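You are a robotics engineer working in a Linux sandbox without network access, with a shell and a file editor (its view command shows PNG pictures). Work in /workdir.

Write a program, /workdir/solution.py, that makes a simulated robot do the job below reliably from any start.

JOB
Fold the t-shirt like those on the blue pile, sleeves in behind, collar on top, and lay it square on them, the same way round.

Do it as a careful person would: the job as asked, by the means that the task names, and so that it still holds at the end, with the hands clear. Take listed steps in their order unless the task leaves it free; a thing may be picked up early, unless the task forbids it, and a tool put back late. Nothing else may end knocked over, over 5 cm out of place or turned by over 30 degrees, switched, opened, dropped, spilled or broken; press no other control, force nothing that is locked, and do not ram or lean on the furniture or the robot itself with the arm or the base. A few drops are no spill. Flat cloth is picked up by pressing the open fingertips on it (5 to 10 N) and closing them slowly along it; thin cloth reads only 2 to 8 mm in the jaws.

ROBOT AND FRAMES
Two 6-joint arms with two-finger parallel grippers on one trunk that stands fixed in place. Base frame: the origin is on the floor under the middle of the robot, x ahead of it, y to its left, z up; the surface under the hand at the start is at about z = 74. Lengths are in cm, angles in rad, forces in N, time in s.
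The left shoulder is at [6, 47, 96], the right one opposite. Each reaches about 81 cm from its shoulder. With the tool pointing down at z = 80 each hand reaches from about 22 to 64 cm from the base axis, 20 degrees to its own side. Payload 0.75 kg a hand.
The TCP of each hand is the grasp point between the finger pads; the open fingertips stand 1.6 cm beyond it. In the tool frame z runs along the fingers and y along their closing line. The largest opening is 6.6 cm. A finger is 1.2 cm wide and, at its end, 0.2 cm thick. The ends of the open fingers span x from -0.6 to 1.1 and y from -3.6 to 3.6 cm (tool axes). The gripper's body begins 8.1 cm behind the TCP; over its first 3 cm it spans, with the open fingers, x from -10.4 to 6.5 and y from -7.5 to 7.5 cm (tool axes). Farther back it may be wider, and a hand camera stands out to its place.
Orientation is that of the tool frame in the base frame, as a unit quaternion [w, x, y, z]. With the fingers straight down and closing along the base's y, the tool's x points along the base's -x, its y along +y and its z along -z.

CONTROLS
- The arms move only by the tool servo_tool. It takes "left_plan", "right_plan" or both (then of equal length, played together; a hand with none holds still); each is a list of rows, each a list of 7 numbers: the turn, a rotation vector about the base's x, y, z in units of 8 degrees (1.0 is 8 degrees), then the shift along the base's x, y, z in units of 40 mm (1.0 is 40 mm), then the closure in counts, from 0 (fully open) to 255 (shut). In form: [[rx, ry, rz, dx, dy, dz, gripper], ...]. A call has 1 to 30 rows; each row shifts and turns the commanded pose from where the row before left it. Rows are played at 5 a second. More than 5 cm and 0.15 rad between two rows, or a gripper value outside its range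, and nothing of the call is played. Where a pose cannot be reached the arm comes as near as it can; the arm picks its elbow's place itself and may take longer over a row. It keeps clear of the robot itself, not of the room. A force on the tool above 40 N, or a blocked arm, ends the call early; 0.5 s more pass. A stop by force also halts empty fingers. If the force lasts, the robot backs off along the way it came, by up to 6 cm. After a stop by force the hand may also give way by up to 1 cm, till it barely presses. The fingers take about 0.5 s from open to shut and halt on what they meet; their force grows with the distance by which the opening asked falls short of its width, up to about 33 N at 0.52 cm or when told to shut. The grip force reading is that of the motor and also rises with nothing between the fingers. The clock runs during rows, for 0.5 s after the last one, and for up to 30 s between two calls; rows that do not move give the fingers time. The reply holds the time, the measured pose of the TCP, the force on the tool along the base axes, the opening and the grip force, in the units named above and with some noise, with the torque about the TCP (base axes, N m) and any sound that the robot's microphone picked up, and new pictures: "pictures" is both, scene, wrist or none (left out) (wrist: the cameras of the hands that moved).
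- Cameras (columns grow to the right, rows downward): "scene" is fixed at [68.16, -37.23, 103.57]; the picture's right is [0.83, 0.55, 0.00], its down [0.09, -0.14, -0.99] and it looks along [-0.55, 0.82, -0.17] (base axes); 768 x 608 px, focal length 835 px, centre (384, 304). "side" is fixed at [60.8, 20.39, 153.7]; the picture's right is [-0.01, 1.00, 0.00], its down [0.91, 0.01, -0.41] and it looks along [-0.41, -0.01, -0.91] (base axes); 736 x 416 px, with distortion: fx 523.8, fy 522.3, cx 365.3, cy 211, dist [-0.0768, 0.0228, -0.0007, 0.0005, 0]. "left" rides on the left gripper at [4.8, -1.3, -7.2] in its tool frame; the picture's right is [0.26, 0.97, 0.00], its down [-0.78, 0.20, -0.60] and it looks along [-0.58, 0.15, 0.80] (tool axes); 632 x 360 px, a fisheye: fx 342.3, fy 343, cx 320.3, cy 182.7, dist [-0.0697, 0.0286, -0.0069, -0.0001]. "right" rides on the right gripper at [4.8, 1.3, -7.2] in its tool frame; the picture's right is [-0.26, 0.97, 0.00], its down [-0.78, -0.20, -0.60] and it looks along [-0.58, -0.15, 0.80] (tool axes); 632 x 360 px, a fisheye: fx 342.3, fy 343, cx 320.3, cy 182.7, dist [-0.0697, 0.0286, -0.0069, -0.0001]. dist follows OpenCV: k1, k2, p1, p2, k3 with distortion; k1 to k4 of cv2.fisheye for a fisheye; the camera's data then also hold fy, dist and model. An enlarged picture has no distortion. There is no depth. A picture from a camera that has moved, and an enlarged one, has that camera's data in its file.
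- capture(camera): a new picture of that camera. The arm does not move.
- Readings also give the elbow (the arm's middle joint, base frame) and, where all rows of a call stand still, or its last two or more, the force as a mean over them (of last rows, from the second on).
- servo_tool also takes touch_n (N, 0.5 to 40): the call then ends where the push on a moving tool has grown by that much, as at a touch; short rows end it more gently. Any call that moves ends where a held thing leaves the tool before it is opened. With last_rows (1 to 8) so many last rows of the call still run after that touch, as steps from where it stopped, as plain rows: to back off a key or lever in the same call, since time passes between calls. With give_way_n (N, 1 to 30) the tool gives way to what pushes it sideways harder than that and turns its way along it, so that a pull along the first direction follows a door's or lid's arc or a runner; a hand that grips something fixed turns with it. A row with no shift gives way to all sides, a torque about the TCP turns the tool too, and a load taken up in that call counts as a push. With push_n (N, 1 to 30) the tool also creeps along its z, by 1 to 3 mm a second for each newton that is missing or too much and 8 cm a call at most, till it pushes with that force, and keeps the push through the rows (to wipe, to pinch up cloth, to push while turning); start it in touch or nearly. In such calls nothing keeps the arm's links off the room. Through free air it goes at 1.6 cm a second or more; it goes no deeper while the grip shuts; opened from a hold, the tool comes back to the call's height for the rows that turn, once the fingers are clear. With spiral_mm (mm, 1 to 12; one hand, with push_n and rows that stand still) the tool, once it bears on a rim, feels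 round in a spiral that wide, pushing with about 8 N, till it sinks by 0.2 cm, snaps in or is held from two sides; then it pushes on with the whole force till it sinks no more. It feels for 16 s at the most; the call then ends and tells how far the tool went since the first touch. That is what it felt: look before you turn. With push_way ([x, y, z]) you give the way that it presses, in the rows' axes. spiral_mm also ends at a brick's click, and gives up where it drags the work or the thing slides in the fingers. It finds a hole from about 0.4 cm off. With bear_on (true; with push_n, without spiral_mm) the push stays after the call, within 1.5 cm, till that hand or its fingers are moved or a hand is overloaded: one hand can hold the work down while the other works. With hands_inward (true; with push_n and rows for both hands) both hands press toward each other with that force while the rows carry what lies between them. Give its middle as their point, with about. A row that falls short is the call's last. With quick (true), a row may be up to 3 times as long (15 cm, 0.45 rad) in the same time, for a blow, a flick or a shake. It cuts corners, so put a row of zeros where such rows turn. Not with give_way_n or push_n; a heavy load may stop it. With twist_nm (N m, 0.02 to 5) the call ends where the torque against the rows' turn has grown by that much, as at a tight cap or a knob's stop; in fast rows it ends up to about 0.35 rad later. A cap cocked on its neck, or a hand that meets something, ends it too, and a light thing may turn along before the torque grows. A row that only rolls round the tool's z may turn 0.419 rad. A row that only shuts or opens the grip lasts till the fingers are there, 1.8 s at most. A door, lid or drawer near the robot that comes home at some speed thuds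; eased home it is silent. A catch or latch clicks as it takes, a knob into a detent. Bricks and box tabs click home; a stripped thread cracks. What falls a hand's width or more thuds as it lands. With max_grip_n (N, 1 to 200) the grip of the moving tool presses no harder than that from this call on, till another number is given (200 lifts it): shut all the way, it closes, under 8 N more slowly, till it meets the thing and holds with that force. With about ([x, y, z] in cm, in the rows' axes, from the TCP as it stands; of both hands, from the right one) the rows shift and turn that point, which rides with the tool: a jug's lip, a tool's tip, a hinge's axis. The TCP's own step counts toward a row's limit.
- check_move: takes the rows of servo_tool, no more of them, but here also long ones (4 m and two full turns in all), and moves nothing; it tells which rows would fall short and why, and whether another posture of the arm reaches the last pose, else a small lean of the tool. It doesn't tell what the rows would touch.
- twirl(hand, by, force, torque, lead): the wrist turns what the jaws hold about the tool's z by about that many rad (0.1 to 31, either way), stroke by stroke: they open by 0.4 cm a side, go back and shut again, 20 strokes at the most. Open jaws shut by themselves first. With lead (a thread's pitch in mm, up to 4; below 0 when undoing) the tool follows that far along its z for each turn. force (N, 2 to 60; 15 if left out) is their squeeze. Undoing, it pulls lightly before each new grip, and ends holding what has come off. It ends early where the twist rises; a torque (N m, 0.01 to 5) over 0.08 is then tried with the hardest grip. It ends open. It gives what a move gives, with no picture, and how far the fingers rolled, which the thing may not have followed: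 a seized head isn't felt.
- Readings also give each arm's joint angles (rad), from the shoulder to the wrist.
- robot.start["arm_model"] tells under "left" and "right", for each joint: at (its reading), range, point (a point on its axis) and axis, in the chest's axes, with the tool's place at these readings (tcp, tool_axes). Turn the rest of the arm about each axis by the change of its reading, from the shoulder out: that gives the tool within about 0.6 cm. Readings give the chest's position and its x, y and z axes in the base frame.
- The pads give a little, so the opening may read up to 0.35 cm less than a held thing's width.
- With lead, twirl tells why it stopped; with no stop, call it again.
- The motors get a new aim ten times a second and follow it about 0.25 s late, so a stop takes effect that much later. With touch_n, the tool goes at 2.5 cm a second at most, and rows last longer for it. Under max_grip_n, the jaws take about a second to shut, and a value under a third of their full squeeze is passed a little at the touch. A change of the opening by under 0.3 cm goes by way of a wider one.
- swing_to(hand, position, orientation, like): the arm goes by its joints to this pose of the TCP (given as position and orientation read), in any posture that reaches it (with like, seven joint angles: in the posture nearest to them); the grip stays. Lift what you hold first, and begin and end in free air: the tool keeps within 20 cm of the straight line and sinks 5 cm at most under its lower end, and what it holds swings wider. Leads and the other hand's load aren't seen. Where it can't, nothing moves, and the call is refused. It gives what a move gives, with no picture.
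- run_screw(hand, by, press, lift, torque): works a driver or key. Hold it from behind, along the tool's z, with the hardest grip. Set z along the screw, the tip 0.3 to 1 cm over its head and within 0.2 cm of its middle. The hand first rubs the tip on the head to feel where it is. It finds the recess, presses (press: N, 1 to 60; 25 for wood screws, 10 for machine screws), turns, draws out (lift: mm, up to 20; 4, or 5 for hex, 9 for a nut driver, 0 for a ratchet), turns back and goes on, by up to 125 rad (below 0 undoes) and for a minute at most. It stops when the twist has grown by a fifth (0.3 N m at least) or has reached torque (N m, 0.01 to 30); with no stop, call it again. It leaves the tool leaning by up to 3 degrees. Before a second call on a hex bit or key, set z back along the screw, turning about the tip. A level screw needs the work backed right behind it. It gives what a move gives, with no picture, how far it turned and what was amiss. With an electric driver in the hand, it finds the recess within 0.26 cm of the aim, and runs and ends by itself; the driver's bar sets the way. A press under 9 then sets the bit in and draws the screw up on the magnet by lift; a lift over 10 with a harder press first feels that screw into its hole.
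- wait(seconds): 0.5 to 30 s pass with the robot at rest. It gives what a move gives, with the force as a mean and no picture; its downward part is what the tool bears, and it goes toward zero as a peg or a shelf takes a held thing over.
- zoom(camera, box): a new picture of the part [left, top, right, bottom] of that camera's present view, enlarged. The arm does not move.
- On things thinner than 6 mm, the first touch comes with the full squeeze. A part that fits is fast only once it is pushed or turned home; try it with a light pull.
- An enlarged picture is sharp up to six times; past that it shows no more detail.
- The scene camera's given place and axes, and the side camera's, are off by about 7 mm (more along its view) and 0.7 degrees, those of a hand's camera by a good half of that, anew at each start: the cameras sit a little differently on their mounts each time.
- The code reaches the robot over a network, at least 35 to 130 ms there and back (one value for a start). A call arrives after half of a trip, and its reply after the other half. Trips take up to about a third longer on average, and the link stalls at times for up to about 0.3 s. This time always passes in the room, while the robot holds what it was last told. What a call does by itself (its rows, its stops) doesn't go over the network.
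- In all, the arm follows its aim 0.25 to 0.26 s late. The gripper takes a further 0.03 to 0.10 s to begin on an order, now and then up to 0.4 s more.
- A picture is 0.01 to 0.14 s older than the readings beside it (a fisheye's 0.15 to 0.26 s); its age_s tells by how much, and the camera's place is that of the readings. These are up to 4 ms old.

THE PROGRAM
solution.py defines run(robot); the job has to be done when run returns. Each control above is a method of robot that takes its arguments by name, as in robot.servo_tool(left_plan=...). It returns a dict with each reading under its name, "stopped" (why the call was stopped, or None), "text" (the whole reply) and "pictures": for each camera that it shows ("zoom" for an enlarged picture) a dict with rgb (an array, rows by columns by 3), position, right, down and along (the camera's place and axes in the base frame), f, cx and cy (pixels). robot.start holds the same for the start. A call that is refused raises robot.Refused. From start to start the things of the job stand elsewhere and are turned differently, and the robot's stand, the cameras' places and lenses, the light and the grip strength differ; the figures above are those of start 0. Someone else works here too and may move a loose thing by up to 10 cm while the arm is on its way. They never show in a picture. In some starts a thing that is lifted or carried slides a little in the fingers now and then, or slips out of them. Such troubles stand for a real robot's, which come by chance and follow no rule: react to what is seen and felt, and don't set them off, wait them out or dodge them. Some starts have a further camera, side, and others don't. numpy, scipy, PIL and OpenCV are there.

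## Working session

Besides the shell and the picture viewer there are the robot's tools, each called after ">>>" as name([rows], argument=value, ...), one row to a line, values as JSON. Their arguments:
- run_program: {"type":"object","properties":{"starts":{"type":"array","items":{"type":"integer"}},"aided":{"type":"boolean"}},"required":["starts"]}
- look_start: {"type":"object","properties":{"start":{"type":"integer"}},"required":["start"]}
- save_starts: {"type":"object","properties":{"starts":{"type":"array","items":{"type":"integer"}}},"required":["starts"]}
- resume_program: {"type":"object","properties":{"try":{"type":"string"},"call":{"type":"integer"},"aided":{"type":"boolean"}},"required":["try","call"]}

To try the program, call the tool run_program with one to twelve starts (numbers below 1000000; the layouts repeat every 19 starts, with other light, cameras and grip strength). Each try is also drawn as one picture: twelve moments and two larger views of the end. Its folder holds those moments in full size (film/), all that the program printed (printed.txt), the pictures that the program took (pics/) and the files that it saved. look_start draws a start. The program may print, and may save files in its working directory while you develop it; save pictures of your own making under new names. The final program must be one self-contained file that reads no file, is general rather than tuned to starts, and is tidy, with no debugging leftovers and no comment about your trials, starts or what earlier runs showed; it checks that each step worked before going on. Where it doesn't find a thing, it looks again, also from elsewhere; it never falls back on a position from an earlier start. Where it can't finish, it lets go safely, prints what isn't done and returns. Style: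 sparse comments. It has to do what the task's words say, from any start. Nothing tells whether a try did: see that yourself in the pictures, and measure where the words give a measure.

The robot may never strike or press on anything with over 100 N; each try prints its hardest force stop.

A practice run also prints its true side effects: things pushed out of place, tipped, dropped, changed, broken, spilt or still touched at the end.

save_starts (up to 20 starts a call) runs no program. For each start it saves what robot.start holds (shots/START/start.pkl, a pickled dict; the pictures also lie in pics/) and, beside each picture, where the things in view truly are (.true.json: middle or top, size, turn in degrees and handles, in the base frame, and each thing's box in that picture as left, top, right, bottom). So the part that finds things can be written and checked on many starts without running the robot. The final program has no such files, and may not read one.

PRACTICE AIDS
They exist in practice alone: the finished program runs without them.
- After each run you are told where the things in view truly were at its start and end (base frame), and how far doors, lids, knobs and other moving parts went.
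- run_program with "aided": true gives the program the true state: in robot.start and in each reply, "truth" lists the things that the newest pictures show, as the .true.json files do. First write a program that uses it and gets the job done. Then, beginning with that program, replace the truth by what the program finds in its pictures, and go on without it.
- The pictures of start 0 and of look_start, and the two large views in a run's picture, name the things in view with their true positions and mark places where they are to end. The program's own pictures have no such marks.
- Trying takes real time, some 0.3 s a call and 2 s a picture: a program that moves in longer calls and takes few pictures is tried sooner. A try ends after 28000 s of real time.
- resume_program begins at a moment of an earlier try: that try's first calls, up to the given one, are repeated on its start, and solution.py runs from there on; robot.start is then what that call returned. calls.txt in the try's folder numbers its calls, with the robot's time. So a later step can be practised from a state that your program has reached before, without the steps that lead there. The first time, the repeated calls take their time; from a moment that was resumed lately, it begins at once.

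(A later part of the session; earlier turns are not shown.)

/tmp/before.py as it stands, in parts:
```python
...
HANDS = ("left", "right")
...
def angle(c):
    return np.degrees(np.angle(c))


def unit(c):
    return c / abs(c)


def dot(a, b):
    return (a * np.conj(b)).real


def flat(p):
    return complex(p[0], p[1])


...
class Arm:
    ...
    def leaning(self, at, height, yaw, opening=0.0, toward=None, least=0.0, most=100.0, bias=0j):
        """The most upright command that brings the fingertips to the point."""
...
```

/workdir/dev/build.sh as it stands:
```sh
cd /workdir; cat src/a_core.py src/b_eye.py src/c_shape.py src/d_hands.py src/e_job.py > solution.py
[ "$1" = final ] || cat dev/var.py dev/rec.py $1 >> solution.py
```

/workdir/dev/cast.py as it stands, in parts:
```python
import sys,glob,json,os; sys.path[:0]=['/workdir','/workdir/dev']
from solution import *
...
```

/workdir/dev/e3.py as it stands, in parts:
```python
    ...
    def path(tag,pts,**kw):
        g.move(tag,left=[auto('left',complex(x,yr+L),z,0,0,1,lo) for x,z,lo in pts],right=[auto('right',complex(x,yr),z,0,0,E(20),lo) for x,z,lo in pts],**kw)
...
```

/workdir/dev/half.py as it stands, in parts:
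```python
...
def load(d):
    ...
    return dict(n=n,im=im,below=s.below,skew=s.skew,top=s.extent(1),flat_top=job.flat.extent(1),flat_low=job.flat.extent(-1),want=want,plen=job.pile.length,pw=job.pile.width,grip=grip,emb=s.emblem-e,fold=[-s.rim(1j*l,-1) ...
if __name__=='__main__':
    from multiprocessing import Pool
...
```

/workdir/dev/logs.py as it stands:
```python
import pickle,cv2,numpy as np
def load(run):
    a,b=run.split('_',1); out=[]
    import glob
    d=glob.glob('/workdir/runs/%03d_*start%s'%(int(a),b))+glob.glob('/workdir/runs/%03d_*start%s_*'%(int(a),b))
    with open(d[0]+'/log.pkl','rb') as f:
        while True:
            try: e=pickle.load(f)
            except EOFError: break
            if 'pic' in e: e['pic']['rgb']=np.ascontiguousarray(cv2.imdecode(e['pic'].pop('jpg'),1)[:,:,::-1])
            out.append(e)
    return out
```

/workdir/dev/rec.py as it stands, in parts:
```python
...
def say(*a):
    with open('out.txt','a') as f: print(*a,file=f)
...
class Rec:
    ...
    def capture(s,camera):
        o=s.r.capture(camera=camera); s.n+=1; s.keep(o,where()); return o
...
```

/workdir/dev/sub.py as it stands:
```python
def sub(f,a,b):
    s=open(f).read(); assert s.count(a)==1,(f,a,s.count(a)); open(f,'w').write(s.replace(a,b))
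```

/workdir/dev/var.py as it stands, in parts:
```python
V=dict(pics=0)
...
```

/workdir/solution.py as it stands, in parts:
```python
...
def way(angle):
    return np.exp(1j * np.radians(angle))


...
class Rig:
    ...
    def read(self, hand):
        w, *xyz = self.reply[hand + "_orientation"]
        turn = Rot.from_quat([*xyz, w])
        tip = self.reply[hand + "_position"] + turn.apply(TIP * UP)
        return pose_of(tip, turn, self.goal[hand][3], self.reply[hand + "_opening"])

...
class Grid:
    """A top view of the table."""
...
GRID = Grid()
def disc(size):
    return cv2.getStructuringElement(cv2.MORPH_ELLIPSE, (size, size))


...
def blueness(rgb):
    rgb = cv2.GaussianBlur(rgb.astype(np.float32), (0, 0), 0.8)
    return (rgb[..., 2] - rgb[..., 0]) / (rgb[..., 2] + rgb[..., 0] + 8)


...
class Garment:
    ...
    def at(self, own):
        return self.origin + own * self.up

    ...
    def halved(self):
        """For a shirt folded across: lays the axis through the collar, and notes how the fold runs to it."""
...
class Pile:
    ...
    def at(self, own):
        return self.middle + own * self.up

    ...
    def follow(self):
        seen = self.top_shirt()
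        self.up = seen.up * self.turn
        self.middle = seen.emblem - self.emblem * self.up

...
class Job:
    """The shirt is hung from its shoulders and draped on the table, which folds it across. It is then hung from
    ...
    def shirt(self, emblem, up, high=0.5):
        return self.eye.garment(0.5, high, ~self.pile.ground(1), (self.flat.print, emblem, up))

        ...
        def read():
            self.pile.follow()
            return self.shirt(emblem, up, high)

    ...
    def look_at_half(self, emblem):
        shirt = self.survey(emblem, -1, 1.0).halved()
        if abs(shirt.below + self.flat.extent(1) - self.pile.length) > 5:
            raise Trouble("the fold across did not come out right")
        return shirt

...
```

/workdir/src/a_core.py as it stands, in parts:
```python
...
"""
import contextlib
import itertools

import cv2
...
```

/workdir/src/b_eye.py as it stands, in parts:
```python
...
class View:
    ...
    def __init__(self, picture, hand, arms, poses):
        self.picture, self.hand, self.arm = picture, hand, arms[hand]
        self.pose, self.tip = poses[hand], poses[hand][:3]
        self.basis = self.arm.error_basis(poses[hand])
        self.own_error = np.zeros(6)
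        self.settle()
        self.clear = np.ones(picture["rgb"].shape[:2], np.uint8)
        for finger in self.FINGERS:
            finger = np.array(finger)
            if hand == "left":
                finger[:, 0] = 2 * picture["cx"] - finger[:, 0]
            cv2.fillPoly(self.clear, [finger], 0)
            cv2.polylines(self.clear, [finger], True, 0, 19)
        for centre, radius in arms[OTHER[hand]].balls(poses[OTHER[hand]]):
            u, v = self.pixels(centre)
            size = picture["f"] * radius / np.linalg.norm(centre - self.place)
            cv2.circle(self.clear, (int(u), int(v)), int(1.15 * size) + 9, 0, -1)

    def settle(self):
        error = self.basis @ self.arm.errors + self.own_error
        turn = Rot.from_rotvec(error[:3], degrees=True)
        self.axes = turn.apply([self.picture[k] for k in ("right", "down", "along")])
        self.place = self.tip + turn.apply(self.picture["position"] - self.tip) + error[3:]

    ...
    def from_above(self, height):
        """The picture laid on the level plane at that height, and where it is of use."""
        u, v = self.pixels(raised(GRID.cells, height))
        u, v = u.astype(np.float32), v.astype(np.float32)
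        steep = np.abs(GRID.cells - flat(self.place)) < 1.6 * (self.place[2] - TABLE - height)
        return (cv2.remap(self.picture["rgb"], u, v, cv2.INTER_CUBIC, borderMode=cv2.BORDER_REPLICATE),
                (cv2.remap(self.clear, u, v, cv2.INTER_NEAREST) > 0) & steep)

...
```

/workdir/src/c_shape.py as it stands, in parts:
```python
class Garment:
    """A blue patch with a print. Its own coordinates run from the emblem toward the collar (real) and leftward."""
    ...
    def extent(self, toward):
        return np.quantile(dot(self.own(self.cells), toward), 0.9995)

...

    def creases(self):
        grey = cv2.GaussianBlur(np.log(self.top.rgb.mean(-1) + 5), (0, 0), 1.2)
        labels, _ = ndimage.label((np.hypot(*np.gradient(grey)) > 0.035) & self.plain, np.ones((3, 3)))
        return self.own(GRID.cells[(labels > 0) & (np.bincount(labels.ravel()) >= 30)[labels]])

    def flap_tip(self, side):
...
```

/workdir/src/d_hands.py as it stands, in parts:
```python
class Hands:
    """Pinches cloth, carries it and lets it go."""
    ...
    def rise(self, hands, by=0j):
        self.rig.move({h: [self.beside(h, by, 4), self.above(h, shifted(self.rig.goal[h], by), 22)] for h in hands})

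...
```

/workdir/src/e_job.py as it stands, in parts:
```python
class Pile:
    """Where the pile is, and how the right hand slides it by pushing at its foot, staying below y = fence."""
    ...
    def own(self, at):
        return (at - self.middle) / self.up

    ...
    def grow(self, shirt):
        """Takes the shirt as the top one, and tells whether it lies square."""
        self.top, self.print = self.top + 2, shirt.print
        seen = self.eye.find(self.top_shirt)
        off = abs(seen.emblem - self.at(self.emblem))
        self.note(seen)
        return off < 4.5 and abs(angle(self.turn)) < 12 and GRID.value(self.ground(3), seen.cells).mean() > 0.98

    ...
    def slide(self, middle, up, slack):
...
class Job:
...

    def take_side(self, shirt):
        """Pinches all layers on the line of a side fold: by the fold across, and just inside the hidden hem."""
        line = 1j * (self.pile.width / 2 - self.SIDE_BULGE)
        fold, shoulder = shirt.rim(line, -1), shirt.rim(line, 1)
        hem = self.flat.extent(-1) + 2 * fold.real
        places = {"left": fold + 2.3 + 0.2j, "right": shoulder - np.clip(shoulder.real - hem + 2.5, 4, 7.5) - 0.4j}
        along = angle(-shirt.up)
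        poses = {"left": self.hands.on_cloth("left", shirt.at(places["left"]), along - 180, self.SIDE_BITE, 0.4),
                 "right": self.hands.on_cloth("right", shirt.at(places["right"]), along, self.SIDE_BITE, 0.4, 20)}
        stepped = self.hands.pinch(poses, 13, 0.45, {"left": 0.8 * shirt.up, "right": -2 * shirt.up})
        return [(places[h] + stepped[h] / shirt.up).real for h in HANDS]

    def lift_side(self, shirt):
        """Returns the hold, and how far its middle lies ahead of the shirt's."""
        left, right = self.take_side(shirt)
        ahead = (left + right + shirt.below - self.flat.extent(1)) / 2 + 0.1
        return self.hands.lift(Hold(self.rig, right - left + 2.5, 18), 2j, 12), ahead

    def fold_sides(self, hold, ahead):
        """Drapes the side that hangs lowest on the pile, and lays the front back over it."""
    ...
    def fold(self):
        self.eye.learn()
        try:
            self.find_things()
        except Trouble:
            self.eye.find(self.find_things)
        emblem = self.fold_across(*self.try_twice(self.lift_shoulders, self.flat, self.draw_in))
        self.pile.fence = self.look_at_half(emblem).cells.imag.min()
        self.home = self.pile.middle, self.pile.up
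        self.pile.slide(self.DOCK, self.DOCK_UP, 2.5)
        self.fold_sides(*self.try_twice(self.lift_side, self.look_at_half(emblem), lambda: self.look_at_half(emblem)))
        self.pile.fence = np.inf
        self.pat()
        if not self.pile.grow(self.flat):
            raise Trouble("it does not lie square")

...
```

View /tmp/x.png

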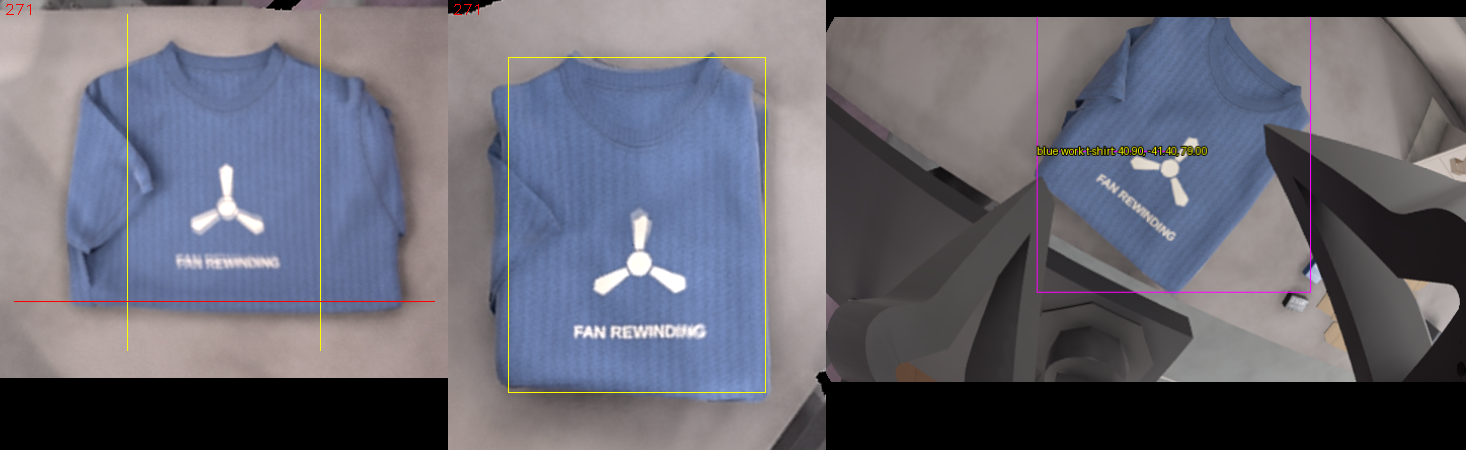

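```bash
cd /workdir && python - <<'E'
import sys
sys.path.insert(0,'dev')
from sub import sub
sub('src/a_core.py','import contextlib\n','import contextlib\nimport functools\n')
sub('src/b_eye.py','''        self.clear = np.ones(picture["rgb"].shape[:2], np.uint8)
        for finger in self.FINGERS:
            finger = np.array(finger)
            if hand == "left":
''','''        self.clear = np.ones(picture["rgb"].shape[:2], np.uint8)
        self.fingers = np.array(self.FINGERS)
        for finger in self.fingers:
            if hand == "left":
''')
sub('src/b_eye.py','''    def settle(self):
        error = self.basis''','''    @functools.cached_property
    def rgb(self):
        """The picture without its colour cast, as judged by the grey fingers."""
        rgb = self.picture["rgb"].astype(np.float32)
        fingers = cv2.erode(cv2.fillPoly(np.zeros_like(self.clear), self.fingers, 1), np.ones((27, 27)))
        grey = cv2.blur(rgb, (5, 5))[fingers > 0] + 1
        return np.uint8(np.clip(rgb / np.median(grey / grey.mean(1, keepdims=True), 0), 0, 255).round())

    def settle(self):
        error = self.basis''')
sub('src/b_eye.py','cv2.remap(self.picture["rgb"], u, v,','cv2.remap(self.rgb, u, v,')
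E
sh dev/build.sh final; (python dev/half.py 33 > /tmp/h33.txt &) ; cat dev/pick.py; grep -h SIDE runs/0*/out.txt | sed 's/.*pinch \[//;s/\]//' | awk '{printf "%.1f\n", $2-$1}' | sort -n | head -12 | tr '\n' ' '; grep -l SIDE runs/0*/out.txt | cut -c6-8 | uniq -c | tr '\n' ' '; sleep 40; cat /tmp/h33.txt
```

```text
import sys,cv2,glob,numpy as np,os,re
# usage: run starts 'tag#index,...' cols scale crop : picks maps by their tag in out.txt
run=int(sys.argv[1]); cols=int(sys.argv[4]); sc=float(sys.argv[5]); ims=[]
x0,x1,y0,y1=map(int,sys.argv[6].split(',')) if len(sys.argv)>6 else (16,84,-40,60)
D={d.split('start')[1]:d for d in glob.glob('runs/%03d_*'%run)}
S=sys.argv[2].split(',') if sys.argv[2]!='all' else sorted(D,key=lambda s:int(s.split('_')[0]))
for s in S:
    L=[l.split() for l in open(D[s]+'/out.txt') if l.startswith('MAP')]
    for k in sys.argv[3].split(','):
        tag,i=k.split('#'); c=[l[1] for l in L if re.fullmatch(tag,l[2] if len(l)>2 else '')]
        try: n=c[int(i)]
        except IndexError: continue
        im=cv2.imread(D[s]+'/map%s.jpg'%n)[(90-x1)*5:(90-x0)*5,(66-y1)*5:(66-y0)*5]; im=cv2.resize(im,None,fx=sc,fy=sc,interpolation=cv2.INTER_AREA if sc<1 else cv2.INTER_CUBIC); cv2.putText(im,f'{s}:{n}',(4,14),0,.5,(0,0,255),1); ims.append(im)
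while len(ims)%cols: ims.append(ims[0]*0)
cv2.imwrite(sys.argv[7] if len(sys.argv)>7 else 'pics/o.png',np.vstack([np.hstack(ims[i:i+cols]) for i in range(0,len(ims),cols)]))
17.6 22.2 22.6 23.2 23.2 23.4 23.6 23.7 23.7 23.8 23.8 24.0      12 022       9 023      12 031      12 032       1 034 266 want 13.1 below 14.2 skew -0.9 top 22.6 flat 23.6/42.6 pile 36.8x28.2 grip (16.4+19.2j) emb (-0.8-1j) [ 3.2 13.7 14.2 14.1 14.2]
267 want 13.2 below 14.1 skew -2.5 top 22.9 flat 23.6/42.9 pile 37.0x28.3 grip (16.8+19.1j) emb (-0.8-1.2j) [-99.   13.4  14.1  14.2  13.9]
268 want 13.0 below 14.0 skew -4.3 top 22.3 flat 23.5/42.6 pile 36.3x28.2 grip (16.3+19.3j) emb (-0.3-0.7j) [-99.   13.1  13.8  14.2  13.2]
269 want 13.0 below 14.4 skew -4.8 top 22.0 flat 23.7/42.8 pile 36.9x28.2 grip (16.6+19.3j) emb (-1-1j) [-99.   13.4  14.2  14.2  13.9]
270 want 13.1 below 13.3 skew  1.7 top 22.9 flat 23.6/42.6 pile 36.8x28.0 grip (16.4+19.3j) emb (-0.6-0.8j) [12.2 13.1 13.2 12.8  8.7]
271 want 13.0 below 13.4 skew -3.7 top 23.1 flat 23.6/42.6 pile 36.3x28.4 grip (16.5+19.2j) emb (0.1-0.8j) [-99.   12.7  13.4  13.8  13.7]
272 want 13.3 below 14.7 skew -2.3 top 21.4 flat 23.1/43.2 pile 37.0x28.0 grip (16.2+19.1j) emb (-0.6+0.2j) [ 6.3 14.4 14.6 14.7  8.2]
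273 want 13.1 below 13.2 skew  2.5 top 23.0 flat 23.5/42.2 pile 36.5x27.7 grip (16.2+19.5j) emb (0.4-0.4j) [11.8 13.  13.2 12.2  2. ]
274 want 13.0 below 12.7 skew -2.5 top 22.6 flat 23.5/42.5 pile 36.5x28.3 grip (16.3+19.5j) emb (0.8-0.1j) [-99.   12.3  12.8  12.7  -0.2]
275 want 13.0 below 13.8 skew -1.6 top 22.1 flat 23.3/42.5 pile 36.5x27.3 grip (16.2+19.4j) emb (-0.7-1.5j) [ 5.2 12.9 13.9 13.9 13.2]
```

```bash
cd /workdir && cat > dev/sleeves.py <<'E'
import sys,glob,re; sys.path[:0]=['/workdir','/workdir/dev']
from solution import *
ims=[]
for d in sorted(glob.glob('runs/0[23]*')):
    try: L=open(d+'/out.txt').read()
    except Exception: continue
    if int(d[5:8])<int(sys.argv[1]): continue
    m=re.search(r'MAP (\d+) look_at_half.*\n(?:.*\n)*?.*seen look_at_half\S*\.shirt \(([^)]*)\) ang (\S+)',L)
    if not m: continue
    im=cv2.imread(d+'/map%s.jpg'%m[1])[::-1,::-1]; e=complex(m[2]); up=way(float(m[3])); k=3.6
    g=Grid(-16+3j,22+30j,k); at=(e+g.cells*up-GRID.low)*GRID.scale
    c=np.ascontiguousarray(cv2.remap(im,np.float32(at.imag),np.float32(at.real),cv2.INTER_CUBIC)[::-1,::-1]); n=int(d.split('start')[1].split('_')[0])
    g_=c.mean(-1); md=np.median(g_[30:110,60:]); c=np.uint8(np.clip(128+(g_-md)/md*330,0,255)); c=cv2.cvtColor(c,cv2.COLOR_GRAY2BGR)
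    x=int(16.2*k); cv2.line(c,(x,0),(x,8),(0,255,255),1); cv2.line(c,(x,125),(x,140),(0,255,255),1)
    cv2.putText(c,'%s:%d L%d'%(d[6:8],n,n%19),(1,10),0,.38,(0,0,255),1); ims.append((n%19,c))
ims=[c for _,c in sorted(ims,key=lambda a:a[0])]; print(len(ims))
while len(ims)%16: ims.append(ims[0]*0)
cv2.imwrite('/tmp/sl.png',np.vstack([np.hstack(ims[i:i+16]) for i in range(0,len(ims),16)]))
E
python dev/sleeves.py 22
```

```text
46
```

View /tmp/sl.png

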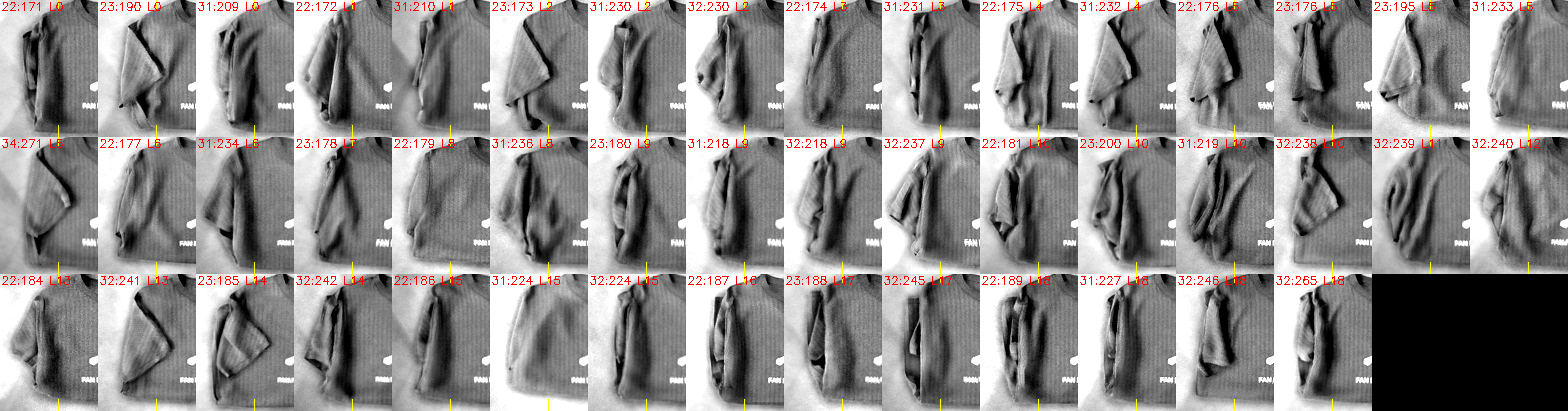

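```bash
cd /workdir && cat > dev/halves.py <<'E'
# caches own-frame crops of all half-folds
import sys,glob,re,pickle; sys.path[:0]=['/workdir','/workdir/dev']
from solution import *
G=Grid(-18-30j,26+30j,5)
def crop(rgb,e,up):
    at=(e+G.cells*up-GRID.low)*GRID.scale
    return cv2.remap(np.float32(rgb),np.float32(at.imag),np.float32(at.real),cv2.INTER_CUBIC)
def one(d):
    n=int(d.split('start')[1].split('_')[0]); name='%s:%d'%(d[6:8],n)
    try: L=open(d+'/out.txt').read()
    except Exception:
        import half
        n,job,pairs,views,P=half.load(d); out=[]
        for k in(8,12):
            job.eye.views=views(pairs[k:k+4]); e=job.LAY+19j+16.4
            if k==12: job.pile.middle,job.pile.up=Job.DOCK,Job.DOCK_UP; job.pile.follow()
            s=job.shirt(e,-1,1.0).halved(); out.append((name,crop(s.top.rgb,s.origin,s.up)))
        return out
    return [(name,crop(cv2.imread(d+'/map%s.jpg'%m[1])[::-1,::-1,::-1]/1.3,complex(m[2]),way(float(m[3])))) for m in re.finditer(r'MAP (\d+) \S*look_at_half.*\n(?:.*\n)*?.*seen \S*look_at_half\S*\.shirt \(([^)]*)\) ang (\S+)',L)]
if __name__=='__main__':
    from multiprocessing import Pool
    def safe(d):
        try: return one(d)
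        except Exception as e: print(d,repr(e)); return []
    with Pool(2) as p: rs=sum(p.map(safe,[d for d in sorted(glob.glob('runs/0*')) if int(d[5:8])>=15],1),[])
    pickle.dump(rs,open('/tmp/halves.pkl','wb')); print(len(rs),len({r[0] for r in rs}))
E
time python dev/halves.py 2>&1 | tail -8
cat > dev/det.py <<'E'
import sys,pickle; sys.path[:0]=['/workdir','/workdir/dev']
from halves import *
rs=pickle.load(open('/tmp/halves.pkl','rb')); out=[]
for name,rgb in rs:
    tint,light=blueness(rgb),rgb[...,0]; blob=(abs(G.cells.real-3)<14)&(abs(G.cells.imag)<19)
    pale=np.clip(1-tint/np.median(tint[blob]),0,1)*(light>1.2*np.median(light[blob]))
    plain=blob&(cv2.dilate((pale>0.4).astype(np.uint8),disc(9))==0)
    grey=cv2.GaussianBlur(np.log(rgb.mean(-1)+5),(0,0),1.2); g=np.hypot(*np.gradient(grey))
    lab,_=ndimage.label((g>0.035)&plain,np.ones((3,3))); m=(lab>0)&(np.bincount(lab.ravel())>=30)[lab]
    zone=(abs(G.cells.real-4)<7)&(G.cells.imag>7)&(G.cells.imag<12.4)
    out.append(((m&zone).sum(),name,np.sort(g[zone&plain])[-15],rgb,m))
out.sort(key=lambda a:-a[0]); ims=[]
print(' '.join('%s=%d/%.3f'%(o[1],o[0],o[2]) for o in out[:40]))
for c,name,_,rgb,m in out[:30]:
    im=np.uint8(np.clip(rgb*1.4,0,255)); im[m&(np.indices(m.shape).sum(0)%3==0)]=(255,255,0); im=np.ascontiguousarray(im[::-1,:159:-1,::-1]); cv2.putText(im,f'{name} {c}',(1,12),0,.45,(0,0,255),1); cv2.line(im,(88,190),(88,220),(0,0,255)); ims.append(im)
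cv2.imwrite('/tmp/det.png',np.vstack([np.hstack(ims[i:i+10]) for i in range(0,30,10)]))
E
python dev/det.py
```

```text
runs/024_start194 StopIteration()
runs/028_start219 StopIteration()
runs/029_start218 StopIteration()
runs/030_start227 StopIteration()
runs/025_start194 StopIteration()
242 122
23:178=694/0.115 34:271=577/0.127 34:271=564/0.131 22:175=463/0.099 22:175=458/0.097 32:241=451/0.095 23:173=436/0.104 32:241=411/0.101 23:190=383/0.105 22:189=359/0.063 23:185=349/0.091 22:189=348/0.068 23:190=346/0.116 23:185=335/0.084 26:217=328/0.091 26:217=321/0.085 32:238=298/0.137 15:92=293/0.063 27:227=293/0.054 15:92=291/0.057 32:238=290/0.119 33:273=284/0.118 33:273=281/0.117 31:219=279/0.075 27:227=278/0.062 16:104=275/0.066 33:267=265/0.062 31:219=259/0.074 33:267=255/0.063 15:84=248/0.069 32:218=225/0.058 15:84=224/0.068 32:218=208/0.055 16:96=176/0.055 26:218=172/0.049 27:219=168/0.055 26:218=159/0.045 22:176=144/0.082 31:231=136/0.049 27:219=123/0.052
real	1m45.367s
user	3m10.308s
sys	0m14.007s
/workdir/dev/det.py:8: RuntimeWarning: invalid value encountered in log
  grey=cv2.GaussianBlur(np.log(rgb.mean(-1)+5),(0,0),1.2); g=np.hypot(*np.gradient(grey))
```

View /tmp/det.png

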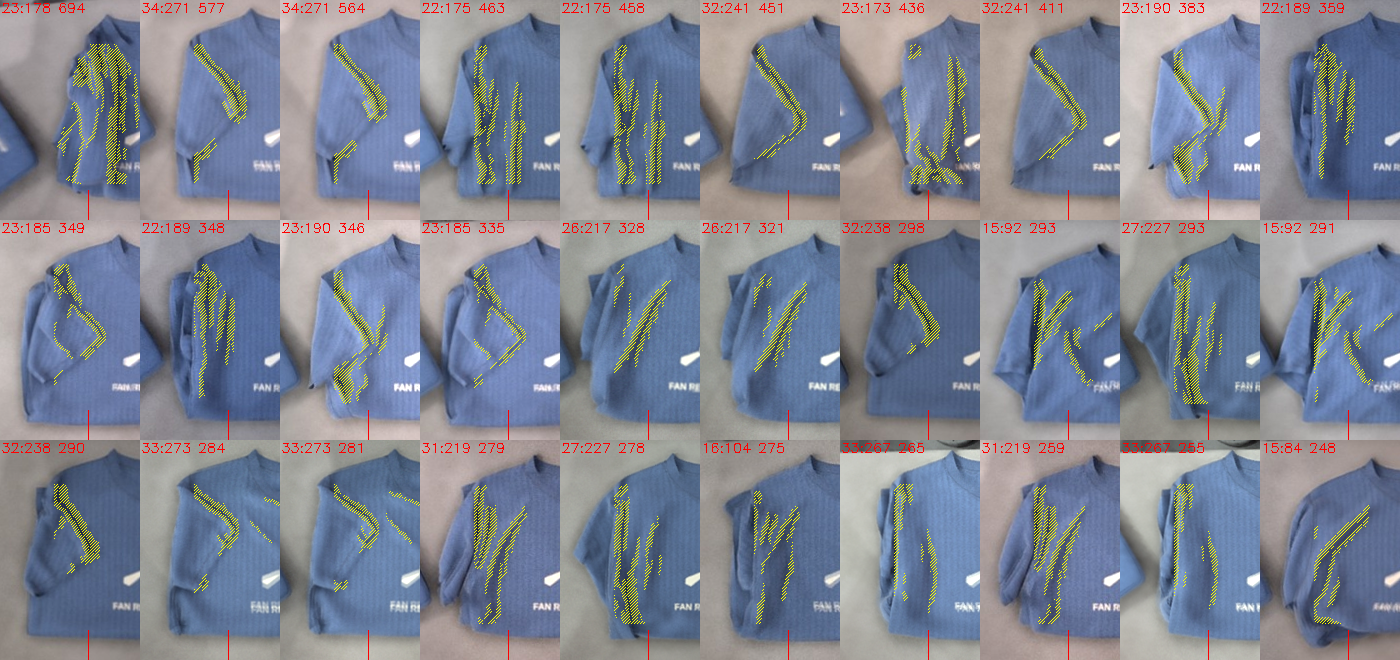

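```bash
cd /workdir && cat > dev/det2.py <<'E'
import sys,pickle; sys.path[:0]=['/workdir','/workdir/dev']
from halves import *
rs=pickle.load(open('/tmp/halves.pkl','rb')); seen=set()
for side in (1j,-1j):
  out=[]
  for name,rgb in rs:
    rgb=np.maximum(rgb,0)
    tint,light=blueness(rgb),rgb[...,0]; blob=(abs(G.cells.real-3)<14)&(abs(G.cells.imag)<19)
    pale=np.clip(1-tint/np.median(tint[blob]),0,1)*(light>1.2*np.median(light[blob]))
    plain=blob&(cv2.dilate((pale>0.4).astype(np.uint8),disc(9))==0)
    grey=cv2.GaussianBlur(np.log(rgb.mean(-1)+5),(0,0),1.2); gx,gy=np.gradient(grey); g=gx+1j*gy
    run=unit(-1-0.85*side)
    lab,_=ndimage.label((abs(g)>0.035)&(abs(dot(g,run))<0.35*abs(g))&plain,np.ones((3,3))); m=(lab>0)&(np.bincount(lab.ravel())>=30)[lab]
    e=G.cells[m]; e=e[(abs(e.real-9)<7)&(abs(dot(e,side)-13)<6)]
    if len(e): out.append((len(e),name,np.round(e[dot(e,side).argsort()[:10]].mean(),1),round(np.ptp(dot(e,run)),1)))
  out.sort(key=lambda a:-a[0]); print(side,' | '.join('%s %s %s %s'%o for o in out[:40]))
E
python dev/det2.py; cat dev/exp_push.py | head -40; grep -n "MAP\|fold_across" runs/034_start271/out.txt | cut -c1-110 | sed -n 1,40p | tail -12; sed -n 72,96p runs/034_start271/calls.txt | tr '\n' ';'; python dev/final.py 23 | grep "end" | cut -c1-200 | grep "185\|190"
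```

```text
1j 681 32:241 (2.9+9j) 15.0 | 658 32:241 (3.1+9j) 16.2 | 657 34:271 (6.6+9j) 14.0 | 653 34:271 (6.1+9j) 14.4 | 630 32:238 (4.9+10.3j) 12.6 | 619 32:238 (5.3+10.5j) 12.1 | 548 23:190 (3.1+11.4j) 12.1 | 533 23:173 (3.6+12j) 13.3 | 533 23:190 (2.8+11.4j) 12.2 | 472 23:173 (4.7+12.8j) 11.9 | 428 31:232 (5+13.5j) 9.0 | 399 33:273 (9.1+7.3j) 13.3 | 393 31:232 (3.3+12.8j) 11.2 | 383 22:176 (2.6+13.5j) 8.3 | 370 15:80 (4.9+14j) 9.4 | 353 15:80 (4.9+13.9j) 9.7 | 352 23:185 (3.9+9.3j) 15.0 | 351 33:273 (9.1+7.3j) 12.3 | 325 23:185 (3.7+9.3j) 12.7 | 311 21:137 (2.6+14.3j) 9.1 | 310 17:132 (6.8+13.7j) 12.5 | 282 17:132 (7.1+14j) 12.6 | 272 21:137 (2.6+14.4j) 7.9 | 243 22:176 (8.6+13.5j) 10.5 | 217 27:222 (5.8+15.1j) 11.0 | 216 27:222 (15+16.4j) 6.1 | 212 23:178 (9.7+9.5j) 6.8 | 178 26:211 (2.5+15j) 13.2 | 172 26:211 (2.6+15j) 13.2 | 161 23:195 (8.9+16.2j) 4.8 | 151 32:265 (13.7+14.9j) 3.9 | 151 32:265 (13.7+15j) 4.1 | 144 26:213 (4.3+16.2j) 8.5 | 141 21:145 (14.5+15j) 4.6 | 140 15:86 (2.4+15.6j) 7.7 | 122 23:195 (8.5+16.4j) 4.9 | 122 26:213 (3+14.3j) 10.9 | 114 27:223 (11.9+15.8j) 4.7 | 111 21:145 (13.9+15.4j) 4.8 | 106 17:127 (10.7+16.5j) 3.8
(-0-1j) 499 33:273 (7.3-10.9j) 11.8 | 409 33:273 (7.5-11.1j) 11.4 | 384 15:84 (2.4-9.4j) 15.3 | 373 15:84 (2.5-9.4j) 15.2 | 359 15:76 (2.5-8.2j) 15.7 | 277 15:76 (2.5-8.3j) 16.0 | 209 15:92 (7.5-7.2j) 12.0 | 192 26:211 (2.4-10.3j) 9.9 | 172 17:116 (2.6-10.5j) 11.4 | 171 17:116 (2.6-10.6j) 10.9 | 170 15:92 (7.4-7.2j) 12.8 | 162 26:211 (2.5-10.4j) 15.0 | 144 31:209 (2.4-10.5j) 7.3 | 130 31:209 (2.5-10.6j) 7.0 | 105 26:216 (2.5-11.1j) 5.9 | 98 26:216 (2.5-11.2j) 5.5 | 89 26:217 (5.2-7.1j) 7.5 | 80 31:230 (2.4-12.3j) 4.9 | 79 23:176 (2.4-7.6j) 4.3 | 79 26:215 (6.3-11.2j) 10.7 | 77 31:230 (2.4-12.3j) 4.9 | 71 17:117 (4.5-11.5j) 8.5 | 68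 23:176 (2.4-7.4j) 3.4 | 67 26:215 (7.4-13.8j) 7.9 | 61 23:173 (5.7-7.2j) 4.1 | 59 31:210 (5.1-11.5j) 4.0 | 54 31:210 (5-11.7j) 4.2 | 42 17:117 (4.3-10.8j) 7.3 | 33 26:217 (5.3-7.1j) 2.3 | 31 23:173 (14.1-16.6j) 2.1 | 31 23:173 (14.1-16.6j) 2.1 | 28 21:146 (3.3-7.1j) 2.7 | 10 15:91 (2.5-8.3j) 0.9


def fold(self):
    self.eye.learn(); self.find_things(); home=self.pile.middle,self.pile.up
    at=self.flat.at(9); self.hands.pinch({'left':self.hands.on_cloth('left',at,-50,5)},7,0.18,{'left':0j})
    self.hands.drag('left',45+35j-at,8); self.hands.let_go()
    for z in range(3):
        with contextlib.suppress(Trouble): self.pile.slide(self.DOCK,self.DOCK_UP,2.5)
        with contextlib.suppress(Trouble): self.pile.slide(*home,2)
Job.fold=fold
52:65 fold_across.carry t=96/866 r p=[31.3  4.9  1.9] yaw=3 ln=4 err=[-0.1 -0.1  0.8] F=[1. 2. 2.] op=0.38
53:66 fold_across t=97/879 l p=[30.9 42.8  2.6] yaw=5 ln=2 err=[-0.2  0.1  0.2] F=[ 3.  0. -4.] op=4.52
54:66 fold_across t=97/879 r p=[30.8  4.3  1.3] yaw=3 ln=4 err=[-0.1 -0.6 -0.7] F=[ 4.  8. -2.] op=4.52
55:67 fold_across.rise t=99/887 l p=[31.  42.5 22.5] yaw=7 ln=5 err=[-0.4 -0.  -0.3] F=[ 2. -0. -4.] op=4.52
56:67 fold_across.rise t=99/887 r p=[31.2  4.9 20.5] yaw=4 ln=8 err=[-0.1  0.  -1.8] F=[-0.  2. -3.] op=4.52
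58:MAP 5 look_at_half.survey.find.follow.follow.top_shirt
75:MAP 6 slide.find.follow.follow.top_shirt
93:MAP 7 slide.find.follow.follow.top_shirt
96:MAP 8 look_at_half.survey.find.follow.follow.top_shirt
130:MAP 9 grow.find.top_shirt
145:MAP 10 put_pile_back.slide.find.follow.follow.top_shirt
164:MAP 11 put_pile_back.slide.find.follow.follow.top_shirt
72 103.2 s capture;73 103.3 s capture;74 105.2 s servo_tool;75 105.3 s capture;76 105.4 s capture;77 107.2 s servo_tool;78 107.3 s capture;79 107.4 s capture;80 111.9 s servo_tool;81 113.7 s servo_tool;82 114.7 s servo_tool;83 115.5 s servo_tool;84 116.3 s servo_tool;85 117.1 s servo_tool;86 117.9 s servo_tool;87 118.7 s servo_tool;88 122.7 s servo_tool;89 123.5 s servo_tool;90 125.3 s servo_tool;91 128.9 s servo_tool;92 129.0 s capture;93 131.1 s servo_tool;94 132.9 s servo_tool;95 133.9 s servo_tool;96 134.7 s servo_tool; 185  end (16.3,14.0) (-18.4,12.5) (-17.2,-15.9) (15.0,-14.6) neck (16.5,1.0) z0.2 top 3.8 own (9.1,1.6) (11.2,-9.3) (1.5,0.8) (4.5,-2.2) P0 0.8/4 P1 0.5/3
 190  end (15.2,13.1) (-17.1,11.3) (-17.3,-13.6) (17.5,-12.8) neck (18.7,0.2) z0.2 top 4.4 own (9.6,5.6) (8.6,-0.5) (1.0,1.6) (4.1,-3.2) P0 0.4/3 P1 1.1/2
```

```bash
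cd /workdir && diff -r old/r33/src src; python - <<'E'
import sys; sys.path[:0]=['/workdir','/workdir/dev']
from logs import load
L=load('34_271')
for e in L[:45]: print(e['n'],e['cam'],e['tag'],end=' | ')
print(list(L[0]['read'].keys()))
E
ls runs/024_start194; tail -40 runs/025_start194/solution.py
```

```text
diff -r old/r33/src/a_core.py src/a_core.py
6a7
> import functools
diff -r old/r33/src/b_eye.py src/b_eye.py
41,42c41,42
<         for finger in self.FINGERS:
<             finger = np.array(finger)
---
>         self.fingers = np.array(self.FINGERS)
>         for finger in self.fingers:
51a52,59
>     @functools.cached_property
>     def rgb(self):
>         """The picture without its colour cast, as judged by the grey fingers."""
>         rgb = self.picture["rgb"].astype(np.float32)
>         fingers = cv2.erode(cv2.fillPoly(np.zeros_like(self.clear), self.fingers, 1), np.ones((27, 27)))
>         grey = cv2.blur(rgb, (5, 5))[fingers > 0] + 1
>         return np.uint8(np.clip(rgb / np.median(grey / grey.mean(1, keepdims=True), 0), 0, 255).round())
> 
75c83
<         return (cv2.remap(self.picture["rgb"], u, v, cv2.INTER_CUBIC, borderMode=cv2.BORDER_REPLICATE),
---
>         return (cv2.remap(self.rgb, u, v, cv2.INTER_CUBIC, borderMode=cv2.BORDER_REPLICATE),
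2 left learn | 3 right learn | 5 left learn | 6 right learn | 8 left learn | 9 right learn | 11 left learn | 12 right learn | 14 left learn | 15 right learn | 17 left learn | 18 right learn | 20 left learn | 21 right learn | 23 left learn | 24 right learn | 26 right try_twice.lift_shoulders.take_shoulders.look_at_shoulder.find.glance | 28 right try_twice.lift_shoulders.take_shoulders.look_at_shoulder.find.glance | 38 left try_twice.lift_shoulders.take_shoulders.bare_shoulder.look_at_shoulder.find.glance | 40 left try_twice.lift_shoulders.take_shoulders.bare_shoulder.look_at_shoulder.find.glance | 42 left try_twice.lift_shoulders.take_shoulders.bare_shoulder.look_at_shoulder.find.glance | 51 left try_twice.lift_shoulders.take_shoulders.bare_shoulder.look_at_shoulder.find.glance | 53 left try_twice.lift_shoulders.take_shoulders.bare_shoulder.look_at_shoulder.find.glance | 55 left try_twice.lift_shoulders.take_shoulders.bare_shoulder.look_at_shoulder.find.glance | 69 left look_at_half.survey.find | 70 right look_at_half.survey.find | 72 left look_at_half.survey.find | 73 right look_at_half.survey.find | 75 left look_at_half.survey.find | 76 right look_at_half.survey.find | 78 left look_at_half.survey.find | 79 right look_at_half.survey.find | 92 right slide.find.glance | 107 right slide.find.glance | 109 right slide.find.glance | 111 left look_at_half.survey.find | 112 right look_at_half.survey.find | 114 left look_at_half.survey.find | 115 right look_at_half.survey.find | 117 left look_at_half.survey.find | 118 right look_at_half.survey.find | 120 left look_at_half.survey.find | 121 right look_at_half.survey.find | 141 left grow.find | 142 right grow.find | ['stopped', 'clock', 'left_position', 'left_orientation', 'left_contact_force', 'left_mean force', 'left_ft_torque',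 'left_opening', 'left_grasp_force', 'left_joint angles', 'left_elbow', 'right_position', 'right_orientation', 'right_contact_force', 'right_mean force', 'right_ft_torque', 'right_opening', 'right_grasp_force', 'right_joint angles', 'right_elbow', "left joints allow a turn about the tool's z of", "right joints allow a turn about the tool's z of", 'chest position', 'chest axes', 'truth']
calls.txt
film
film.png
pics
printed.txt
solution.py
import numpy as np
def run(robot):
    def mv(d=(0,0,0),g=81,n=3,r=(0,0,0),hands=('left',),**k):
        gs=np.linspace(G[0],g,n+1)[1:]; G[0]=g
        o=robot.servo_tool(**{h+'_plan':[[*(np.array(r)/8/n),*(np.array(d)/4/n),float(x)] for x in gs] for h in hands},**k); L[0]=o; return o
    def state(tag):
        o=robot.capture(camera='left'); t=[t for t in o['truth'] if 'work' in t['name']]
        z=t[0]['top_z'] if t else 0; print(tag,L[0]['left_position'],L[0]['left_opening'],'top',z); return z>80
    G=[255]; L=[0]
    mv((-.5,0,1)); mv((0,0,5))
    state('released')
    for k in range(6):
        mv((0,1.5,0.5),n=2); print(L[0]['left_contact_force'],L[0]['right_contact_force'],L[0]['right_opening'])
        if not state('pull'): break
```

```bash
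cd /workdir && python - <<'E'
import sys
sys.path.insert(0,'dev')
from sub import sub
sub('src/c_shape.py','''    def creases(self):
        grey = cv2.GaussianBlur(np.log(self.top.rgb.mean(-1) + 5), (0, 0), 1.2)
        labels, _ = ndimage.label((np.hypot(*np.gradient(grey)) > 0.035) & self.plain, np.ones((3, 3)))
        return self.own(GRID.cells[(labels > 0) & (np.bincount(labels.ravel()) >= 30)[labels]])
''','''    def creases(self, least=30, running=0j):
        """Sharp edges on the cloth; with running, only those that run that way."""
        grey = cv2.GaussianBlur(np.log(self.top.rgb.mean(-1) + 5), (0, 0), 1.2)
        slope = np.dstack(np.gradient(grey)) @ [1, 1j] / self.up
        sharp = (abs(slope) > 0.035) & (abs(dot(slope, running)) < 0.35 * abs(slope))
        labels, _ = ndimage.label(sharp & self.plain, np.ones((3, 3)))
        return self.own(GRID.cells[(labels > 0) & (np.bincount(labels.ravel()) >= least)[labels]])

    def sleeve_end(self, side):
        """The inner end of an edge that slants from the shoulder over the chest, or None."""
        slant = unit(-1 - 0.85 * side)
        edges = self.creases(80, slant)
        edges = edges[(np.abs(edges.real - 9) < 7) & (np.abs(dot(edges, side) - 13) < 6)]
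        return edges[dot(edges, slant).argsort()[-20:]].mean() if len(edges) > 250 else None
''')
sub('src/e_job.py','''    def take_side(self, shirt):''','''    def bare_chest(self, emblem):
        """The left hand scoops the far sleeve aside if it lies over the part that is to stay on top."""
        shirt = self.look_at_half(emblem)
        for height in (0.9, 0.6):
            tip, out = shirt.sleeve_end(1j), 1j * shirt.up
            if tip is None or tip.imag > self.pile.width / 2 - 2:
                break
            scoop = ((-2.5, 0.6), (-1, height), (4, height + 0.6), (9, 4), (12, 7))
            self.hands.glide("left", [self.rig.arm["left"].leaning(shirt.at(tip + 1.5) + d * out, z, angle(out), 3, out, 25)
                                      for d, z in scoop])
            self.hands.rise(["left"], -2 * out)
            shirt = self.look_at_half(emblem)
        return shirt

    def take_side(self, shirt):''')
sub('src/e_job.py','self.pile.fence = self.look_at_half(emblem).cells','self.pile.fence = self.bare_chest(emblem).cells')
sub('src/e_job.py','hem = self.flat.extent(-1) + 2 * fold.real','hem = self.flat.extent(-1) - 2 * max(shirt.below, -fold.real)')
sub('src/e_job.py','shoulder.real - hem + 2.5, 4, 7.5','shoulder.real - hem + 3, 4, 7.5')
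E
cat > dev/mkres.py <<'E'
# builds /tmp/res.py: a driver that resumes after the fold across of a try
import sys,pickle,base64,zlib; sys.path[:0]=['/workdir','/workdir/dev']
from half import *
n,job,pairs,views,P=load(sys.argv[1])
st=dict(errors={h:a.errors.tolist() for h,a in job.rig.arm.items()},pile={k:(v.tolist() if hasattr(v,'tolist') else v) for k,v in vars(job.pile).items() if k not in('eye','hands','arm')},print=job.flat.print.tolist(),ext={1:float(job.flat.extent(1)),-1:float(job.flat.extent(-1))})
open(sys.argv[2],'w').write('''
import base64,zlib,types
ST=pickle.loads(zlib.decompress(base64.b64decode(%r)))
def fold(self):
    for h in HANDS: self.rig.arm[h].errors=np.array(ST['errors'][h])
    self.pile=Pile.__new__(Pile); vars(self.pile).update(ST['pile'],eye=self.eye,hands=self.hands,arm=self.rig.arm['right'],print=np.array(ST['pile']['print']))
    self.flat=types.SimpleNamespace(print=np.array(ST['print']),extent=ST['ext'].get)
    emblem=47.4+24j
    self.pile.fence=self.bare_chest(emblem).cells.imag.min()
    if not V.get('full'): return
    self.pile.slide(self.DOCK,self.DOCK_UP,2.5)
    self.fold_sides(*self.lift_side(self.look_at_half(emblem)))
    self.pile.fence=np.inf
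    print(self.pile.grow(self.flat))
Job.fold=fold
_se=Garment.sleeve_end
def se(self,side):
    t=_se(self,side); say('SLEEVE',t); return t
Garment.sleeve_end=se
_gl2=Hands.glide
def glide(self,hand,path):
    _gl2(self,hand,path)
    if hand=='left':
        for c in('scene','left'): self.rig.robot.capture(c)
Hands.glide=glide
'''%base64.b64encode(zlib.compress(pickle.dumps(st))))
E
sh dev/build.sh final; python dev/mkres.py runs/034_start271 /tmp/res271.py;  python dev/mkres.py runs/032_start241 /tmp/res241.py
cat > /tmp/t.py <<'E'
import sys,pickle; sys.path[:0]=['/workdir','/workdir/dev']
from half import *
n,job,pairs,views,P=load('runs/034_start271')
job.eye.views=views(pairs[8:12]); s=job.shirt(47.4+24j,-1,1.0).halved(); tip=s.sleeve_end(1j); out=1j*s.up; print(tip)
np.set_printoptions(precision=1,suppress=True)
for d,z in ((-2.5, 0.6), (-1, .9), (4, 1.5), (9, 4), (12, 7)): print(job.rig.arm['left'].leaning(s.at(tip+1.5)+d*out,z,angle(out),3,out,25))
E
python /tmp/t.py; sh dev/build.sh /tmp/res271.py; python -c "import solution"; sed -n 66,69p runs/034_start271/calls.txt
```

```text
(5.616798693732719+9.02522025572829j)
[ 40.5  16.   75.5 -85.    2.8 -27.9   3. ]
[ 40.5  14.5  75.8 -85.    2.7 -28.1   3. ]
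[ 40.5   9.5  76.5 -85.2   2.1 -28.4   3. ]
[ 40.4   4.4  79.1 -85.5   1.3 -28.7   3. ]
[ 40.4   1.4  82.1 -85.9   0.8 -29.    3. ]
66 97.1 s servo_tool
67 98.7 s servo_tool
68 101.3 s servo_tool
69 101.4 s capture
```

>>> resume_program(try="034_start271", call=67, aided=true)

```text
start 271: the program ran to its end; ended at 132 s after 35 calls; force stops 0; side effects: none; picture: runs/035_start271/film.png
truly, at the start (base frame, cm): blue work t-shirt middle [47.9, 11.4, 74.7], its own corners (two of the hem, then the upper outer ends) [[49.0, 22.1, 76.7], [32.5, 40.2, 74.2], [41.1, 2.6, 77.1], [59.4, -8.5, 76.2]], the middle of its top edge [43.3, -18.3, 74.2], 67% lying open
truly, at the end (base frame, cm): blue work t-shirt middle [45.1, 24.5, 74.8], its own corners (two of the hem, then the upper outer ends) [[34.9, 11.8, 74.2], [34.6, 47.9, 74.7], [43.6, 45.2, 74.5], [43.7, 6.6, 77.6]], the middle of its top edge [25.9, 23.4, 74.2], 48% lying open
```

```bash
cd /workdir; d=$(ls -d runs/035_*); grep -v "seen\|^    [TP]" $d/out.txt | cut -c1-170; ls $d $d/pics | tr '\n' ' '; cat > /tmp/v.py <<'E'
import cv2,numpy as np,glob,sys
d=glob.glob('/workdir/runs/%03d_*'%int(sys.argv[1]))[0]
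ims=[cv2.resize(cv2.imread(f)[(90-68)*5:(90-18)*5,(66-54)*5:(66+12)*5],None,fx=1.44,fy=1.44,interpolation=cv2.INTER_CUBIC) for f in sorted(glob.glob(d+'/map*.jpg'))[:3]]
ims+=[cv2.imread(f)[248:,200:] for f in sorted(glob.glob(d+'/pics/*scene.png'))[-1:]]
cv2.imwrite('/tmp/x.png',np.hstack(ims))
E
python /tmp/v.py 35
```

```text
layout 0 None wall 6098.8987782001495
MAP 1 bare_chest.look_at_half.survey.find.follow.follow.top_shirt
errors [-1.4  0.3  0.3  4.2  0.1 -0.5] [-1.6 -0.1 -0.1  4.  -0.1 -0.5]
   HALF below 14.6 skew -2.4 print -0.8 axis 0.4 collar [23.3+7.5j 23.1-7.5j] emblem -0.5j hems [12.2+11.j  12.2-25.1j]
SLEEVE (5.8815408625340915+9.783581372913474j)
13 bare_chest.glide.glide.glide.feel_table.approach t=111/41 l p=[38.1 17.9 24.9] yaw=-82 ln=22 err=[ 0.6  0.2 -0.1] F=[ 5. -4.  0.] op=3.04
14 bare_chest.glide.glide.glide.feel_table.approach t=113/46 l p=[40.4 15.2  5.8] yaw=-85 ln=30 err=[ 0.1 -0.1  0.8] F=[ 0. -0.  2.] op=3.04
15 bare_chest.glide.glide.glide.feel_table.settle t=114/48 l p=[40.2 15.3  2.6] yaw=-85 ln=30 err=[0.1 0.  0.8] F=[2. 0. 1.] op=3.04
16 bare_chest.glide.glide.glide.feel_table t=115/56 l p=[40.2 15.4  2.2] yaw=-85 ln=30 err=[0.1 0.  0.7] F=[-0. -0.  2.] op=3.04
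17 bare_chest.glide.glide.glide.feel_table t=116/66 l p=[40.1 15.4  1.8] yaw=-85 ln=30 err=[0.  0.1 0.6] F=[-1. -0.  2.] op=3.04
18 bare_chest.glide.glide.glide.feel_table t=116/82 l p=[40.1 15.4  1.6] yaw=-85 ln=30 err=[0.  0.1 0.6] F=[-1.  0.  3.] op=3.04
19 bare_chest.glide.glide.glide.feel_table t=117/98 l p=[40.1 15.4  1.4] yaw=-85 ln=30 err=[0.  0.1 0.7] F=[-2.  1.  6.] op=3.04
20 bare_chest.glide.glide.glide t=120/170 l p=[40.2  1.2  8.5] yaw=-85 ln=30 err=[ 0.1  0.5 -0. ] F=[-5.  5.  0.] op=2.96
GLIDE r47-58 floor -0.1/-0.1(6N) gap 0.4 F7
23 bare_chest.rise t=122/178 l p=[38.1  5.8 22. ] yaw=-83 ln=21 err=[ 0.4  0.3 -1.1] F=[ 0.  0. -2.] op=2.96
MAP 2 bare_chest.look_at_half.survey.find.follow.follow.top_shirt
   HALF below 14.6 skew -2.6 print -0.8 axis 0.5 collar [23.2+7.6j 23.1-7.6j] emblem -0.5j hems [12.2+11.j  12.2-25.1j]
SLEEVE (2.901666242760819+12.284508017438473j)
runs/035_start271: calls.txt film film.png log.pkl map1.jpg map2.jpg out.txt pics printed.txt solution.py  runs/035_start271/pics: 086_left.json 086_left.png 087_right.json 087_right.png 090_left.json 090_left.png 091_right.json 091_right.png 093_left.json 093_left.png 094_right.json 094_right.png 096_left.json 096_left.png 097_right.json 097_right.png 108_scene.json 108_scene.png 109_left.json 109_left.png 112_left.json 112_left.png 113_right.json 113_right.png 116_left.json 116_left.png 117_right.json 117_right.png 119_left.json 119_left.png 120_right.json 120_right.png 122_left.json 122_left.png 123_right.json 123_right.png 
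```

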